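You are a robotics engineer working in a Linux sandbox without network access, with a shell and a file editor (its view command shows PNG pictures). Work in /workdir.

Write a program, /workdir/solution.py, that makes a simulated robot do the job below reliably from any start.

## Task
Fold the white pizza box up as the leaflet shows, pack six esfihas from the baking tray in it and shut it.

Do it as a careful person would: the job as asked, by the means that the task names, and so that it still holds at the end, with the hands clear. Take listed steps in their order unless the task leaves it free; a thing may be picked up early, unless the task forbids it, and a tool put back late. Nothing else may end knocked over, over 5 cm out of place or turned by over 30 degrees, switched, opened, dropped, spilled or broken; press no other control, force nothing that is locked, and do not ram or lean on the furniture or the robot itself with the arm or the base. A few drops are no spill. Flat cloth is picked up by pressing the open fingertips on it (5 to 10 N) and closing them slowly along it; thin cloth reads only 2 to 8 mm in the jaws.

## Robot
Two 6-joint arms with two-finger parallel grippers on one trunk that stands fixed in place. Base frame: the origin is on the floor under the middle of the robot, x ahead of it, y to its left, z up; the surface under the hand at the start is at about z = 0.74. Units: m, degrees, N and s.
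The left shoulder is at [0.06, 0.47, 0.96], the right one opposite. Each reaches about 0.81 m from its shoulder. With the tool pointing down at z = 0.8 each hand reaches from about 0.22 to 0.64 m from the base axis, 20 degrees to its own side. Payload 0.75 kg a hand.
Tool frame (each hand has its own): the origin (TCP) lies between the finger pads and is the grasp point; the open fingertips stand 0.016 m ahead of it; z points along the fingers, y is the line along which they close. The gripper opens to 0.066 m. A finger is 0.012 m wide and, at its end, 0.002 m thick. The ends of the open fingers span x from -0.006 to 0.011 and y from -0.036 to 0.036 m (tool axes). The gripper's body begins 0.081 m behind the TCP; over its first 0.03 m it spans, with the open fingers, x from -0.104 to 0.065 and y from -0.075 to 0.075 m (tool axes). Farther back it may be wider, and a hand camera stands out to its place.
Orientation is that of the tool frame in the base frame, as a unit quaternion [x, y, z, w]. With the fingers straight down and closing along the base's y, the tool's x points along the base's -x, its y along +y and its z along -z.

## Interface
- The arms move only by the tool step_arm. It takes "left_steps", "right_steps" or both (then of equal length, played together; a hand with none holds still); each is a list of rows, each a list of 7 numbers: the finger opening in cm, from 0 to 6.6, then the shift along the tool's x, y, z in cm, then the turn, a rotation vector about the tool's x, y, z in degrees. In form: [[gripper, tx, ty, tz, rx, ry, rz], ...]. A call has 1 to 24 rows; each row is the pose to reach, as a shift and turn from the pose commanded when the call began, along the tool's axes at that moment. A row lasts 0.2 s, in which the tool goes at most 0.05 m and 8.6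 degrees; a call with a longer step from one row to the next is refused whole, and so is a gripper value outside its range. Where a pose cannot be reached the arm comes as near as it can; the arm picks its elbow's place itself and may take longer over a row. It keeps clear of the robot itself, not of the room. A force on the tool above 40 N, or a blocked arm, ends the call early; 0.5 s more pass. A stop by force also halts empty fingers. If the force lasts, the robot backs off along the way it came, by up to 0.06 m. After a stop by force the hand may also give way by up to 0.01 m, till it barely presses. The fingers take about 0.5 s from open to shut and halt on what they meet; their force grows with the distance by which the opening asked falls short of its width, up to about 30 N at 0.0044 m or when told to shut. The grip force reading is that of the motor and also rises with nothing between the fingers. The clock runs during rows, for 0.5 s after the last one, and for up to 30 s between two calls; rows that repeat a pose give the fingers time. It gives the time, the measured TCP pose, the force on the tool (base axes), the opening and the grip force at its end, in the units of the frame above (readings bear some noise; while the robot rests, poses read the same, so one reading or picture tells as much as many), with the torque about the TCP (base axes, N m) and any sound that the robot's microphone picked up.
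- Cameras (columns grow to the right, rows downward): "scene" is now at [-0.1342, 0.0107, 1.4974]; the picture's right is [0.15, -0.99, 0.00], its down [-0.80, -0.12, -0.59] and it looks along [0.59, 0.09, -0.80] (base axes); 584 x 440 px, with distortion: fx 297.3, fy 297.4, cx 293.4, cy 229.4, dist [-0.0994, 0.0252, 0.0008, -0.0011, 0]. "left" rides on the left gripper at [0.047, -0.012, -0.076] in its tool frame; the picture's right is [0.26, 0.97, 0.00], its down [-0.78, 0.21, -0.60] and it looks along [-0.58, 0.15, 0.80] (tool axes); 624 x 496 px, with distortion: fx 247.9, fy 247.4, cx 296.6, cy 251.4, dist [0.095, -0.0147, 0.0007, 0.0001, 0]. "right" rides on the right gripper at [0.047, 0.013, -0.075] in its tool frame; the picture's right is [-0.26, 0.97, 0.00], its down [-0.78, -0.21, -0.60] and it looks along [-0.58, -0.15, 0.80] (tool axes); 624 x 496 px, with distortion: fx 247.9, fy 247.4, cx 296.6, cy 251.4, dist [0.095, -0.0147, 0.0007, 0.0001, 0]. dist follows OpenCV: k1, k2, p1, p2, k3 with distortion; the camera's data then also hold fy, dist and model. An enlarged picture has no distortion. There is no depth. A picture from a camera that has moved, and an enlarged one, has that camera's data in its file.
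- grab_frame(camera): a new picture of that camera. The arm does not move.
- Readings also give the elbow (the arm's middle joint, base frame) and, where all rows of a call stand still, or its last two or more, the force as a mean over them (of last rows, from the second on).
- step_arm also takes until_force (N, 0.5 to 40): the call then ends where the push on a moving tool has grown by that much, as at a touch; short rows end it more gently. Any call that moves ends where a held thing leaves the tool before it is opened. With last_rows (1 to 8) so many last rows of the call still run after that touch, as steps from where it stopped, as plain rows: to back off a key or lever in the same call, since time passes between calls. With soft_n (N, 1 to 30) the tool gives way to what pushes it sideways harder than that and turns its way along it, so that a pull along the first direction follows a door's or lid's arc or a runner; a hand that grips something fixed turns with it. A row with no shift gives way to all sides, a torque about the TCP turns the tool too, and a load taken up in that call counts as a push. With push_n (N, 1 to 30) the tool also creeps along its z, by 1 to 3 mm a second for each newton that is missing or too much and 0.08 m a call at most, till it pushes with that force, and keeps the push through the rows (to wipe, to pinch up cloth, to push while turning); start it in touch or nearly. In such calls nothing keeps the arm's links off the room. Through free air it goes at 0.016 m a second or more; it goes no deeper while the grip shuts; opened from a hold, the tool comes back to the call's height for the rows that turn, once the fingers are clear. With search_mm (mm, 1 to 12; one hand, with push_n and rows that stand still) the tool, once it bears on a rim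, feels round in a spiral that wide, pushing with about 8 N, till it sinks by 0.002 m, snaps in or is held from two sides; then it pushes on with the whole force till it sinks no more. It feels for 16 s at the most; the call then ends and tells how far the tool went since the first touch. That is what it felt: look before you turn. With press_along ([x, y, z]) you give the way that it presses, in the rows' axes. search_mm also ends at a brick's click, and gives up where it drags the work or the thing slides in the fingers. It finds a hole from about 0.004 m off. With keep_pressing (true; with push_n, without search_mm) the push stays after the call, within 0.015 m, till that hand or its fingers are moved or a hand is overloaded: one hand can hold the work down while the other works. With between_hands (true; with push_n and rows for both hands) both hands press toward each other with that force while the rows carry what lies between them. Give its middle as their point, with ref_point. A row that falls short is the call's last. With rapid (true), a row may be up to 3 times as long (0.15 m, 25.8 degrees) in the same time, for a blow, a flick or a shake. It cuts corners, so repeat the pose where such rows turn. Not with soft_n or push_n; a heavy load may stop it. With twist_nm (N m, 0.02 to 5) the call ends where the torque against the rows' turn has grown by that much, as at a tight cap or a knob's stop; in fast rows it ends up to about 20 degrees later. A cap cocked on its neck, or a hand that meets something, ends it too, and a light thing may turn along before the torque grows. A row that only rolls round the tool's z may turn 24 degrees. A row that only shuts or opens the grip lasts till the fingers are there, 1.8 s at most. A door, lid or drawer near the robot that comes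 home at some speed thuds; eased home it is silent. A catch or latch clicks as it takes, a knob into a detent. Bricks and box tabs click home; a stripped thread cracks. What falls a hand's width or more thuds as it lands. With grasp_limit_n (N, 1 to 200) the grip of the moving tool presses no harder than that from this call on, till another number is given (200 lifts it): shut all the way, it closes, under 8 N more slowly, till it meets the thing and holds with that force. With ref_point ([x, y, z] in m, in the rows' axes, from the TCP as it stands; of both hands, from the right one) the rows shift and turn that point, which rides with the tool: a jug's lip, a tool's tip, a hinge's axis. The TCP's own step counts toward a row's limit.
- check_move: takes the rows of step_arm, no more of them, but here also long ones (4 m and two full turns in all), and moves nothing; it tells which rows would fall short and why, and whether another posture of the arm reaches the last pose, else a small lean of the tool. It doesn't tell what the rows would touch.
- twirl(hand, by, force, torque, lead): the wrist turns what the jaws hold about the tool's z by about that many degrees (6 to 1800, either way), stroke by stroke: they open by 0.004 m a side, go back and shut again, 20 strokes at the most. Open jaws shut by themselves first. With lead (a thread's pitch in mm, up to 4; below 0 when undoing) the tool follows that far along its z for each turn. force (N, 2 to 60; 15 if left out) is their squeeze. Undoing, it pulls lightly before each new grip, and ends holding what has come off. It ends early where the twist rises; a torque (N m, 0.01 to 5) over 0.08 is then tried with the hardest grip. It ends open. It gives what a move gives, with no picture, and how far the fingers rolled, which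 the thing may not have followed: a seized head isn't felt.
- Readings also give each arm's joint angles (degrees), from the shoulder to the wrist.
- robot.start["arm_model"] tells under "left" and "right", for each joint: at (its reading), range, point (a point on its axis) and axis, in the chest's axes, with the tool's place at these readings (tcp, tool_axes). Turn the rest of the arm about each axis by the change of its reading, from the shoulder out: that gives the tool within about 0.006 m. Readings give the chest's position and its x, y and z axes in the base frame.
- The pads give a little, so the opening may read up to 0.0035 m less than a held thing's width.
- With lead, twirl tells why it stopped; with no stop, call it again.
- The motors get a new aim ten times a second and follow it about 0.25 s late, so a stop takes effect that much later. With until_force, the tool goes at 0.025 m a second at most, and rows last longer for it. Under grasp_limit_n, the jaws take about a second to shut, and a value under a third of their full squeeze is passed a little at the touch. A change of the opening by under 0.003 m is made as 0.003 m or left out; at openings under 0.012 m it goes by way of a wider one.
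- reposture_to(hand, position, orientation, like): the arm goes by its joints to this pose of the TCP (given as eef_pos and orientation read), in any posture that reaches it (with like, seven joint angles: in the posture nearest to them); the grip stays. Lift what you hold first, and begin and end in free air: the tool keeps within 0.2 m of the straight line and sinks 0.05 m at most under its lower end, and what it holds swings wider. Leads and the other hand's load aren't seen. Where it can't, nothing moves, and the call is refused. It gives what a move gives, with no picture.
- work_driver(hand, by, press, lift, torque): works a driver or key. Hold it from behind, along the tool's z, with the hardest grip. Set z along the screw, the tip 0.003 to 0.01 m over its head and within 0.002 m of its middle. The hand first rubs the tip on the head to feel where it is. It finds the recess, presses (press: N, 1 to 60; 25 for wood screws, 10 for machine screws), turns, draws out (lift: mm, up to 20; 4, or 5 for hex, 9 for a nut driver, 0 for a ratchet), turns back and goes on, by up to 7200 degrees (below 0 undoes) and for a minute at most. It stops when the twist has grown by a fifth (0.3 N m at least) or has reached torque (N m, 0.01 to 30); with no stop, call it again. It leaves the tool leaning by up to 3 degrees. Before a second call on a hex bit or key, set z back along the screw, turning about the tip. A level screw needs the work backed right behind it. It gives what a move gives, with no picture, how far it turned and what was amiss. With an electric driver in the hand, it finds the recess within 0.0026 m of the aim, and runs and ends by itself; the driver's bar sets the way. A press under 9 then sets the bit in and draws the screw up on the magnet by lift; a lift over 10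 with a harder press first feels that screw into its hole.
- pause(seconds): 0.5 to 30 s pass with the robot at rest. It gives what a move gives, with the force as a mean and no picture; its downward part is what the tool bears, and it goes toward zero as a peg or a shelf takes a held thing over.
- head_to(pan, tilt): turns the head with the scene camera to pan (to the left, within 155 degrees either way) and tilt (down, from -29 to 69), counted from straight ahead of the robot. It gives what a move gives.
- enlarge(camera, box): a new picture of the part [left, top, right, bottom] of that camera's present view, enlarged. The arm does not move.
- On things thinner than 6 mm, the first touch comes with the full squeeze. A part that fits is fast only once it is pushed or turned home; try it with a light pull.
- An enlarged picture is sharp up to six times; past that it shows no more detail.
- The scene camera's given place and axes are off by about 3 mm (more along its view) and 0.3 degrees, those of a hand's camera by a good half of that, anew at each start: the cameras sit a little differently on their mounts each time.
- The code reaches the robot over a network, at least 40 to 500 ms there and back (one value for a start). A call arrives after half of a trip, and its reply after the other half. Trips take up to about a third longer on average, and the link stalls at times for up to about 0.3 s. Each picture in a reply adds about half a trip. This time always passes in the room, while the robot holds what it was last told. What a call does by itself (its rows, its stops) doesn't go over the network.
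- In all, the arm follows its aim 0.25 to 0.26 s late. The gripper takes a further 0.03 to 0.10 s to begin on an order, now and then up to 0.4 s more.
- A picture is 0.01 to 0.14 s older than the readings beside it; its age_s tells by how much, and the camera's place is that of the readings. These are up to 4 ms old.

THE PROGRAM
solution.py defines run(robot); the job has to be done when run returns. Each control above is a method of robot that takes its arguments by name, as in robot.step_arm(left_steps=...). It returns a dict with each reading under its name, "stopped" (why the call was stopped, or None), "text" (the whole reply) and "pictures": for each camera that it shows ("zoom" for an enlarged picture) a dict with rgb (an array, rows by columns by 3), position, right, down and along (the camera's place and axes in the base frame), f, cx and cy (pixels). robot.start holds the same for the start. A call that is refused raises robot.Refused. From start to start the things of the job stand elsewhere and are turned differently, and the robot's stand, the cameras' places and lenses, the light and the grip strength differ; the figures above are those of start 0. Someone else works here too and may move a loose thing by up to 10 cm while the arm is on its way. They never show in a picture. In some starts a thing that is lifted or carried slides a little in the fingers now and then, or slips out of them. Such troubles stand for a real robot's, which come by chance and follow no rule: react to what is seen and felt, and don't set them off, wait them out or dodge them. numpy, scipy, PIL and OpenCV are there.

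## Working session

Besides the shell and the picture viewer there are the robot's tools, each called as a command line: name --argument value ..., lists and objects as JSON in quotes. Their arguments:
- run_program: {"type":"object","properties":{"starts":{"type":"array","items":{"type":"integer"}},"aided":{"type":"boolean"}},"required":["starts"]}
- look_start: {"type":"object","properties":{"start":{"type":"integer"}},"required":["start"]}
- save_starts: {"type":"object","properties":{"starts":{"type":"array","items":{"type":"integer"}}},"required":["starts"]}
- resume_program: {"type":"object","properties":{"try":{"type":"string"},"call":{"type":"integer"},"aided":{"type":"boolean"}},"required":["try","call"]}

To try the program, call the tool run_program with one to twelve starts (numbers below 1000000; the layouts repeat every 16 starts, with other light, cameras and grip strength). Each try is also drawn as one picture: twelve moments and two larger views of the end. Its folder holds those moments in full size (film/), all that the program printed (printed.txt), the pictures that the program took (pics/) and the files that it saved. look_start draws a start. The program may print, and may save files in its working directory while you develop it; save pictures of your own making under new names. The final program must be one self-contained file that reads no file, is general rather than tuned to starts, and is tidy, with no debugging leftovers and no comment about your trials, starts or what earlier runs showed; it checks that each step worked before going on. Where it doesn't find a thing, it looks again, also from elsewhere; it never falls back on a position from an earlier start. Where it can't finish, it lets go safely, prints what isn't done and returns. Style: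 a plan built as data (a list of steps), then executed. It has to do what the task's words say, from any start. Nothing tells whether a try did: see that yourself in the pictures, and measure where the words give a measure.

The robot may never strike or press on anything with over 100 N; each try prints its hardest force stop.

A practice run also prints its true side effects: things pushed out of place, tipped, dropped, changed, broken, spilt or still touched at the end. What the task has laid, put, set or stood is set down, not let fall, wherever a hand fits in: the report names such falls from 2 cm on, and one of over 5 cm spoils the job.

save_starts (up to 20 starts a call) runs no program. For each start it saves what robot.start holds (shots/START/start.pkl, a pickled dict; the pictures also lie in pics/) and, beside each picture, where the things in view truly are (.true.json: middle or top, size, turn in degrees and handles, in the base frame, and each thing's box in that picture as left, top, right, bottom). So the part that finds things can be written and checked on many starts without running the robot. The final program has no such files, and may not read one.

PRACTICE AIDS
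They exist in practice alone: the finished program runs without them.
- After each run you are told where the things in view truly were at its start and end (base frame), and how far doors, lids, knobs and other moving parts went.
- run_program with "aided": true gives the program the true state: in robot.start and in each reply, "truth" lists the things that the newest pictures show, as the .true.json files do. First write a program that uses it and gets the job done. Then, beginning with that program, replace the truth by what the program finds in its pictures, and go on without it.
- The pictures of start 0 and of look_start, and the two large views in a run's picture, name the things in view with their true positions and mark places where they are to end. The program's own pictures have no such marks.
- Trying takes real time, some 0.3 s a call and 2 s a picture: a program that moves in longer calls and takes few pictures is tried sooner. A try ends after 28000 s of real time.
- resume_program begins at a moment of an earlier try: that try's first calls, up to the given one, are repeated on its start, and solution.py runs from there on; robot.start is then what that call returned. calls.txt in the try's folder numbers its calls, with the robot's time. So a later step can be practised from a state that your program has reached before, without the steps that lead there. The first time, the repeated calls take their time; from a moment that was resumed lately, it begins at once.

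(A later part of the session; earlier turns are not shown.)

```bash
cd /workdir; ls src dev | head -100; wc -l src/*.py
```

```text
dev:
an2.py
an3.py
cal0.py
ctl.py
e1.py
e10.py
e11.py
e12.py
e13.py
e14.py
e15.py
e16.py
e17.py
e18.py
e19.py
e2.py
e20.py
e21.py
e22.py
e23.py
e24.py
e3.py
e4.py
e5.py
e6.py
e7.py
e8.py
e9.py
fit0.py
kin.py
last.sh
lib0.py
lid.py
map1.py
mk.sh
mock.py
piv.py
tips.py
tips2.py
top.py
util.py

src:
a_base.py
b_model.py
c_vision.py
d_arm.py
e_room.py
f_cell.py
mk.sh
mock.py
t0.py
t1.py
t2.py
t3.py
x_cal.py
   78 src/a_base.py
  153 src/b_model.py
  216 src/c_vision.py
  297 src/d_arm.py
   77 src/e_room.py
  131 src/f_cell.py
   29 src/mock.py
   15 src/t0.py
    5 src/t1.py
    2 src/t2.py
   31 src/t3.py
   20 src/x_cal.py
 1054 total
```

```bash
cd /workdir/src; cat a_base.py b_model.py c_vision.py
```

```text
"""Fold a flat pizza box, pack six esfihas in it and shut it.

Lengths are in millimetres and angles in degrees, except where they go to or
come from the robot. The box frame has its origin on the table under the middle
of the base, u across the box (away from the robot) and v toward the lid.

Creases spring back by about two fifths, so each is bent well past its place.
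A model of the blank is matched to the camera's pictures before and after every
move, and a step of the plan is repeated until the pictures show it done.
"""
import re
from collections import namedtuple
from itertools import product

import cv2
import numpy as np
from scipy import ndimage
from scipy.spatial.transform import Rotation

TABLE = 740.0
UP = np.array([0.0, 0.0, 1.0])


class Retry(Exception):
    """A move was broken off; look again and go on from what is seen."""


class Misplaced(Exception):
    """The box has to stand at another place for the next move."""


class GiveUp(Exception):
    """The job cannot be finished."""


# ---------------------------------------------------------------- geometry

def unit(v):
    v = np.asarray(v, float)
    return v / (np.linalg.norm(v, axis=-1, keepdims=True) + 1e-12)


def cs(angle):
    """Cosine and sine."""
    return np.array([np.cos(np.radians(angle)), np.sin(np.radians(angle))])


def turn(vector):
    """Rotation matrix of a rotation vector."""
    return Rotation.from_rotvec(vector, degrees=True).as_matrix()


def turn_of(matrix):
    return Rotation.from_matrix(matrix).as_rotvec(degrees=True)


def about(axis, angle):
    """Rotation(s) about the y (1) or z (2) axis."""
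    c, s = cs(np.asarray(angle, float))
    i, j = (axis + 1) % 3, (axis + 2) % 3
    R = np.zeros(np.shape(c) + (3, 3))
    R[..., axis, axis] = 1
    R[..., i, i], R[..., i, j], R[..., j, i], R[..., j, j] = c, -s, s, c
    return R


def frame(along, closing):
    """Tool orientation from the way the fingers point and the line they close on."""
    z = unit(along)
    y = unit(closing - z * np.dot(closing, z))
    return np.column_stack([np.cross(y, z), y, z])


def steps(start, end, size):
    """Values from just after start up to end, no more than size apart."""
    return np.linspace(start, end, int(abs(end - start) / size) + 2)[1:]


# ---------------------------------------------------------------- the blank

CARD = 3.0
SIDE_U, WALL_V, EAR_V, WING_U, FLAP_V = 101.5, 106.5, 103.0, 97.5, 350.5
SIDE, FRONT, TOP, INNER, BACK, LID, WING = 41.8, 42.8, 7.3, 38.9, 43.5, 200.5, 34.0

Panel = namedtuple('Panel', 'parent hinge out outlines')


def mirrored(half):
    return half + [(-u, v) for u, v in reversed(half)]


def blank_panels():
    """The flat blank: each panel's parent, hinge point, outward direction and convex outlines."""
    tab = [(39, -195.5), (40, -198.5), (71, -198.5), (72, -195.5)]
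    panels = {
        'base': Panel(None, (0, 0), (0, 1), [mirrored([(SIDE_U, -WALL_V), (SIDE_U, WALL_V)])]),
        'front wall': Panel('base', (0, -WALL_V), (0, -1), [mirrored([(101.3, -149.3), (101.3, -WALL_V)])]),
        'wall top': Panel('front wall', (0, -149.3), (0, -1), [mirrored([(98, -156.6), (98.5, -149.3)])]),
        'inner wall': Panel('wall top', (0, -156.6), (0, -1),
                            [mirrored([(95.5, -195.5), (98, -156.6)]), tab, [(-u, v) for u, v in tab]]),
        'back wall': Panel('base', (0, WALL_V), (0, 1), [mirrored([(100.5, WALL_V), (100.5, 150)])]),
        'lid': Panel('back wall', (0, 150), (0, 1), [mirrored([(WING_U, 150), (WING_U, FLAP_V)])]),
        'flap': Panel('lid', (0, FLAP_V), (0, 1), [mirrored([(92.5, FLAP_V), (80.5, 385)])]),
    }
    for name, s in (('near', -1), ('far', 1)):
        for part, parent, hinge, out, outline in (
                ('side', 'base', (SIDE_U, 0), (1, 0),
                 [(SIDE_U, -EAR_V), (143.3, -EAR_V), (143.3, EAR_V), (SIDE_U, EAR_V)]),
                ('front ear', name + ' side', (122.5, -EAR_V), (0, -1),
                 [(103.5, -EAR_V), (103.5, -157.7), (131.5, -157.7), (141.5, -137), (141.5, -EAR_V)]),
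                ('back ear', name + ' side', (122.5, EAR_V), (0, 1),
                 [(103.5, EAR_V), (141.5, EAR_V), (141.5, 133), (131.5, 152.8), (103.5, 152.8)]),
                ('wing', 'lid', (WING_U, 250), (1, 0),
                 [(WING_U, 155.5), (104, 157.5), (113, 166), (123, 178), (131.5, 192.5), (131.5, 330),
                  (WING_U, 344)])):
            panels[name + ' ' + part] = Panel(parent, (s * hinge[0], hinge[1]), (s * out[0], out[1]),
                                              [[(s * u, v) for u, v in outline]])
    return panels


PANELS = blank_panels()
NAMES = list(PANELS)


def lineage(name):
    return [name] + lineage(PANELS[name].parent) if name else []


# CARRIES[k, i]: the crease of panel k swings panel i.
CARRIES = np.array([[k in lineage(i) for i in NAMES] for k in NAMES])
# How far each crease may have moved between two looks without being worked.
GIVE = np.array([1.0 if name in ('back wall', 'lid') else 3.0 for name in NAMES])


class Slabs:
    """The panels as convex slabs in the flat blank, with sample points along their edges."""

    def __init__(self):
        planes, white, self.owner, samples = [], [], [], []
        for index, name in enumerate(NAMES):
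            creases = [p for n, p in PANELS.items() if p.parent and name in (n, p.parent)]
            for outline in PANELS[name].outlines:
                corners = np.array([(u, v, CARD / 2) for u, v in outline], float)
                faces = [(0, 0, 1, CARD), (0, 0, -1, 0)]
                plain = [True, True]
                for a, b in zip(corners, np.roll(corners, -1, 0)):
                    along = unit(b - a)
                    out = np.cross(along, UP)
                    out *= np.sign(out @ (a - corners.mean(0)))
                    crease = any(abs(np.dot(a[:2] - p.hinge, p.out)) + abs(np.dot(b[:2] - p.hinge, p.out)) < 0.1
                                 for p in creases)
                    faces.append((*out, out @ a + crease))
                    plain.append(crease)
                    length = np.linalg.norm(b - a)
                    count = int(round(length / 6))
                    samples += [(*(a + along * length * (i + 0.5) / count + out * crease + UP * z), *along, index)
                                for i in range(count) for z in (-CARD / 2, CARD / 2)]
                planes.append(faces + faces[:1] * (9 - len(faces)))
                white.append(plain + plain[:1] * (9 - len(plain)))
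                self.owner.append(index)
        self.planes, self.white, samples = np.array(planes, float), np.array(white), np.array(samples)
        self.points, self.tangents, self.panel = samples[:, :3], samples[:, 3:6], samples[:, 6].astype(int)


SLABS = Slabs()


class Box:
    """Where the box stands (x, y, yaw) and how far each crease is bent."""

    def __init__(self, place, angles=None):
        self.place = np.array(place, float)
        self.angles = np.zeros(len(NAMES)) if angles is None else np.array(angles, float)

    def __getitem__(self, name):
        return self.angles[NAMES.index(name)]

    def __setitem__(self, name, angle):
        self.angles[NAMES.index(name)] = angle

    def copy(self):
        return Box(self.place, self.angles)

    @property
    def origin(self):
        return np.array([self.place[0], self.place[1], TABLE])

    @property
    def axes(self):
        return about(2, self.place[2])

    def to_world(self, points):
        return self.origin + np.asarray(points, float) @ self.axes.T

    def to_box(self, points):
        return (points - self.origin) @ self.axes

    def frames(self):
        """Each panel's rotation and shift from the flat blank, and its crease's axis and point."""
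        R, t, axes, pivots = [self.axes], [self.origin], [UP], [self.origin]
        for name, angle in zip(NAMES[1:], self.angles[1:]):
            panel = PANELS[name]
            k = NAMES.index(panel.parent)
            axis, hinge = np.array([panel.out[1], -panel.out[0], 0.0]), np.array([*panel.hinge, CARD / 2])
            axes.append(R[k] @ axis)
            pivots.append(R[k] @ hinge + t[k])
            R.append(R[k] @ turn(axis * angle))
            t.append(pivots[-1] - R[-1] @ hinge)
        return np.array(R), np.array(t), np.array(axes), np.array(pivots)

    def rim(self, names=NAMES):
        """Points along the edges of these panels."""
        R, t = self.frames()[:2]
        chosen = np.isin(SLABS.panel, [NAMES.index(n) for n in names])
        panel = SLABS.panel[chosen]
        return np.einsum('nij,nj->ni', R[panel], SLABS.points[chosen]) + t[panel]

    def shows_face(self, eye, rays, frames=None):
        """Which rays from the eye first meet a white face (not a cut edge, not nothing)."""
        R, t = (a[SLABS.owner] for a in (frames or self.frames())[:2])
        normals = np.einsum('sij,spj->spi', R, SLABS.planes[..., :3])
        gap = SLABS.planes[..., 3] + np.einsum('spi,si->sp', normals, t - eye)
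        slope = normals.astype(np.float32) @ rays.T.astype(np.float32) + np.float32(1e-9)
        depth = gap.astype(np.float32)[..., None] / slope
        entering = np.where(slope < 0, depth, np.float32(0))
        first = entering.max(1)
        first[(first >= np.where(slope > 0, depth, np.float32(1e9)).min(1)) | (first <= 0)] = np.inf
        slab, ray = first.argmin(0), np.arange(len(rays))
        return np.isfinite(first[slab, ray]) & SLABS.white[slab, entering[slab, :, ray].argmax(1)]


# ---------------------------------------------------------------- seeing

class View:
    """A picture without distortion, its camera's pose, and maps of how bright and how brown it is."""

    def __init__(self, picture):
        self.f, self.centre = float(picture['f']), np.array([picture['cx'], picture['cy']], float)
        rgb = np.ascontiguousarray(picture['rgb'][..., :3])
        if picture.get('dist') is not None:
            lens = np.array([[self.f, 0, self.centre[0]], [0, picture.get('fy', self.f), self.centre[1]], [0, 0, 1]])
            square = lens.copy()
            square[1, 1] = self.f
            rgb = cv2.undistort(rgb, lens, np.array(picture['dist'], float), None, square)
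        self.rgb = cv2.GaussianBlur(rgb.astype(np.float32), (0, 0), 0.6)
        whitest = self.rgb[..., 2] > np.percentile(self.rgb[..., 2], 95)
        self.rgb /= self.rgb[whitest].mean(0)
        red, self.light = self.rgb[..., 0], np.ascontiguousarray(self.rgb[..., 2])
        self.brown = (red - self.light) / (red + self.light + np.float32(0.1))
        self.stated = self.eye, self.axes = (1000 * np.array(picture['position'], float),
                                             np.column_stack([unit(picture[k]) for k in ('right', 'down', 'along')]))

    def project(self, points):
        p = (points - self.eye) @ self.axes
        return p[..., :2] / np.maximum(p[..., 2:], 1) * self.f + self.centre

    def rays(self, pixels):
        p = (pixels - self.centre) / self.f
        return np.concatenate([p, np.ones_like(p[..., :1])], -1) @ self.axes.T

    def on_level(self, pixels, z):
        rays = self.rays(np.asarray(pixels, float))
        return self.eye + rays * (z - self.eye[2]) / rays[..., 2:]

    def covers(self, pixels, border=3):
        return ((pixels > border) & (pixels < np.array(self.light.shape[::-1]) - 1 - border)).all(-1)

    @staticmethod
    def sample(image, pixels):
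        return cv2.remap(image, pixels.astype(np.float32), None, cv2.INTER_LINEAR, borderMode=cv2.BORDER_CONSTANT)


Edges = namedtuple('Edges', 'points panel pixels normals weights')


def expected_edges(view, box, panels=None):
    """The points where a white face should end against the table or a cut edge, with normals off the face."""
    frames = box.frames()
    chosen = slice(None) if panels is None else panels[SLABS.panel]
    panel = SLABS.panel[chosen]
    points = np.einsum('nij,nj->ni', frames[0][panel], SLABS.points[chosen]) + frames[1][panel]
    pixels = view.project(points)
    along = view.project(points + np.einsum('nij,nj->ni', frames[0][panel], SLABS.tangents[chosen])) - pixels
    scale = view.f / np.linalg.norm(points - view.eye, axis=1)
    keep = view.covers(pixels) & (view.f < scale * 2.2 * ((points - view.eye) @ view.axes[:, 2]))
    points, panel, pixels, along, scale = (a[keep] for a in (points, panel, pixels, along, scale))
    normals = unit(along[:, ::-1] * [1, -1])
    aside = normals * 0.3 * scale[:, None]
    rays = view.rays(np.vstack([pixels - aside, pixels + aside]))
    before, after = box.shows_face(view.eye, rays, frames).reshape(2, -1)
    normals[after] *= -1
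    weights = np.minimum(1, np.linalg.norm(along, axis=1) / scale)
    return Edges(*(a[before != after] for a in (points, panel, pixels, normals, weights)))


def edge_evidence(view, edges, reach):
    """Across each edge: offsets in pixels, the step down from white there, and whether the robot hides it."""
    offsets = np.arange(-reach - 2, reach + 2.1, 0.5)
    line = edges.pixels[:, None] + edges.normals[:, None] * offsets[:, None]
    beside = edges.normals[:, None, ::-1] * [1.5, -1.5]
    light, brown = (sum(view.sample(image, line + k * beside) for k in (-1, 0, 1)) / 3
                    for image in (view.light, view.brown))
    step = (light[:, 2:-6] - light[:, 6:-2]) / (light[:, 1:-7] + 0.05)
    browner = np.maximum(brown[:, 6:-2], brown[:, 8:]) - brown[:, :-8]
    step *= np.clip(browner / 0.08, 0, 1) * np.clip((light[:, 1:-7] - 0.3) / 0.1, 0, 1)
    hidden = ((light < 0.42) & (brown < 0.1)).mean(1) > 0.4
    return offsets[4:-4], step, hidden


def edge_score(view, box, panels=None, reach=1.5):
    """How many of the expected edge points are in the picture, and how many should be."""
    edges = expected_edges(view, box, panels)
    if not len(edges.points):
        return 0.0, 0.0
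    _, step, hidden = edge_evidence(view, edges, reach)
    found = np.clip(step.max(1) / 0.2, 0, 1)
    return edges.weights @ found, edges.weights @ np.maximum(found, ~hidden)


Matches = namedtuple('Matches', 'points panel gradients misses weights')


def match_edges(view, box, reach):
    """Edge points with their miss in pixels, and the miss's gradient for a shift of each point."""
    edges = expected_edges(view, box)
    if not len(edges.points):
        raise Retry('the box is out of view')
    offsets, step, _ = edge_evidence(view, edges, reach)
    best = (np.minimum(step, 0.2 + 0.2 * step) * (1 - 0.3 * (offsets / reach) ** 2)).argmax(1)
    rows = np.arange(len(best))
    low, peak, high = (step[rows, np.clip(best + k, 0, len(offsets) - 1)] for k in (-1, 0, 1))
    misses = -offsets[best] - np.clip(0.25 * (high - low) / np.maximum(2 * peak - low - high, 1e-3), -0.5, 0.5)
    slant = (edges.normals * (edges.pixels - view.centre)).sum(1)
    depth = (edges.points - view.eye) @ view.axes[:, 2]
    gradients = np.c_[edges.normals * view.f, -slant] @ view.axes.T / depth[:, None]
    weights = edges.weights * np.clip((peak - 0.06) / 0.1, 0, 1)
    return Matches(edges.points, edges.panel, gradients, misses, weights)


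def swing_columns(matches, axes, pivots):
    """Change of each miss per degree that the points swing about each of these axes."""
    moved = np.cross(axes, matches.points[:, None] - pivots)
    return np.radians(np.einsum('nkj,nj->nk', moved, matches.gradients))


def robust_step(columns, misses, weights, scale, offset, spread):
    """Least-squares change that discounts far misses, under a prior that wants the offset undone."""
    change = np.zeros(columns.shape[1])
    for width in (2 * scale, scale, scale):
        left = misses + columns @ change
        weighted = columns.T * weights / (1 + (left / width) ** 2) ** 2 / (2 * scale) ** 2
        change = -np.linalg.solve(weighted @ columns + np.diag(spread ** -2.0), weighted @ misses + offset / spread ** 2)
    return change


def search_place(view, box, radius, swing, pitch):
    """Coarse search for the place where the box's outline has card inside it and table outside."""
    edges = expected_edges(view, box)
    scale = view.f / np.linalg.norm(edges.points - view.eye, axis=1, keepdims=True)
    card = np.clip((view.light - 0.35) / 0.15, 0, 1) * (view.brown < 0.14) - (view.brown > 0.2)
    card = cv2.GaussianBlur(card.astype(np.float32), (0, 0), max(1.0, pitch * scale.mean() / 3))
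    pixels = np.vstack([edges.pixels + edges.normals * scale * k * pitch for k in (-0.8, 0.8)])
    face = box.shows_face(view.eye, view.rays(pixels))
    points = view.on_level(pixels, np.tile(edges.points[:, 2:], (2, 1)))
    every = max(1, len(points) // 400)
    points, signs = box.to_box(points)[::every], np.where(face, 1 / face.mean(), -1 / (1 - face.mean()))[::every]
    shifts = np.arange(-radius, radius + 1, pitch)
    shifts = np.stack(np.meshgrid(shifts, shifts, [0]), -1).reshape(-1, 3)
    best = (-np.inf, None)
    for yaw in np.arange(-swing, swing + 0.1, pitch / 3):
        moved = Box(box.place + [0, 0, yaw]).to_world(points) + shifts[:, None]
        scores = view.sample(card, view.project(moved)) @ signs / len(signs)
        scores -= 1e-4 * (np.linalg.norm(shifts, axis=1) + abs(yaw))
        best = max(best, (scores.max(), (*shifts[scores.argmax()][:2], yaw)))
    return Box(box.place + best[1], box.angles)


def refine(view, box, spread, reaches, leeway=(30, 30, 10)):
    """Fit place and angles to the edges; spread tells how far each angle may be from the given one."""
    fitted = box.copy()
    spread = np.r_[leeway, spread[1:]]
    for reach in reaches:
        matches = match_edges(view, fitted, reach)
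        swings = swing_columns(matches, *fitted.frames()[2:]) * CARRIES.T[matches.panel]
        offset = np.r_[fitted.place - box.place, (fitted.angles - box.angles)[1:]]
        change = robust_step(np.c_[matches.gradients[:, :2], swings], matches.misses, matches.weights,
                             0.25 * reach, offset, spread)
        fitted.place += change[:3]
        fitted.angles[1:] += change[3:]
    return fitted


def scan_angle(view, box, name, low, high):
    """Set one crease to the angle in this range that explains the most edges."""
    trial, panels, expected = box.copy(), CARRIES[NAMES.index(name)], box[name]
    angles = np.arange(low, high + 0.1, 0.5 if name in ('back wall', 'lid') else 1.5)
    scores = []
    for trial[name] in angles:
        found, due = edge_score(view, trial, panels)
        scores.append(found - 0.3 * due - abs(trial[name] - expected) / 30)
    box[name] = angles[np.convolve(np.pad(scores, 1, 'edge'), [1, 2, 1], 'valid').argmax()]



def agreement(view, box):
    found, due = edge_score(view, box, reach=2)
    return found / (due + 10)


def locate(view, box, ranges):
    """Match the box to a picture; ranges holds the angles between which each worked crease may now lie."""
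    fixed, best = np.full(len(NAMES), 0.01), (0, None)
    for radius, swing, pitch in ((25, 6, 5), (130, 30, 10)):
        trial = refine(view, search_place(view, box, radius, swing, pitch), fixed, (8, 5, 3))
        for _ in range(2 if ranges else 0):
            for name, (low, high) in ranges.items():
                scan_angle(view, trial, name, low, high)
            trial = refine(view, trial, fixed, (5, 3))
        trial = refine(view, trial, GIVE, (5, 3, 2, 2))
        best = max(best, (agreement(view, trial), trial), key=lambda pair: pair[0])
        if best[0] > 0.6:
            break
    return best[1] if best[0] > 0.45 else None


def find_esfihas(view, middle, radius):
    """The middles of the dark fillings in light crusts that lie round this point."""
    span = np.arange(-radius, radius + 1, 1.5)
    grid = np.stack(np.meshgrid(middle[0] + span, middle[1] + span, [TABLE + 14]), -1)[:, :, 0]
    pixels = view.project(grid)
    rgb, food = view.sample(view.rgb, pixels), view.sample(view.brown, pixels) > 0.15
    offsets = 1.5 * np.mgrid[-24:25, -24:25]
    distance, quarters = np.hypot(*offsets), [(a * offsets[0] >= 0) & (b * offsets[1] >= 0)
                                              for a, b in product((1, -1), repeat=2)]

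    def ring(image, inner, outer, part=True):
        kernel = (distance >= inner) & (distance < outer) & part
        return cv2.filter2D(image.astype(np.float32), -1, kernel / kernel.sum(), borderType=cv2.BORDER_CONSTANT)

    yellow = rgb[..., 1] - rgb[..., 2]
    crust, filling = np.min([ring(yellow, 16, 24, part) for part in quarters], 0), ring(yellow, 0, 12)
    likeness = (crust - filling) / (ring(rgb[..., 0], 0, 24) + 0.1) * ring(food, 0, 23) ** 3
    score = likeness + 0.5 * (ring(food, 20, 26) - ring(food, 26, 32)) * (likeness > 0.015)
    peaks = (score == ndimage.maximum_filter(score, 25)) & (score > 0.2) & (likeness > 0.02)
    return list(grid[peaks][np.argsort(-score[peaks])])
```

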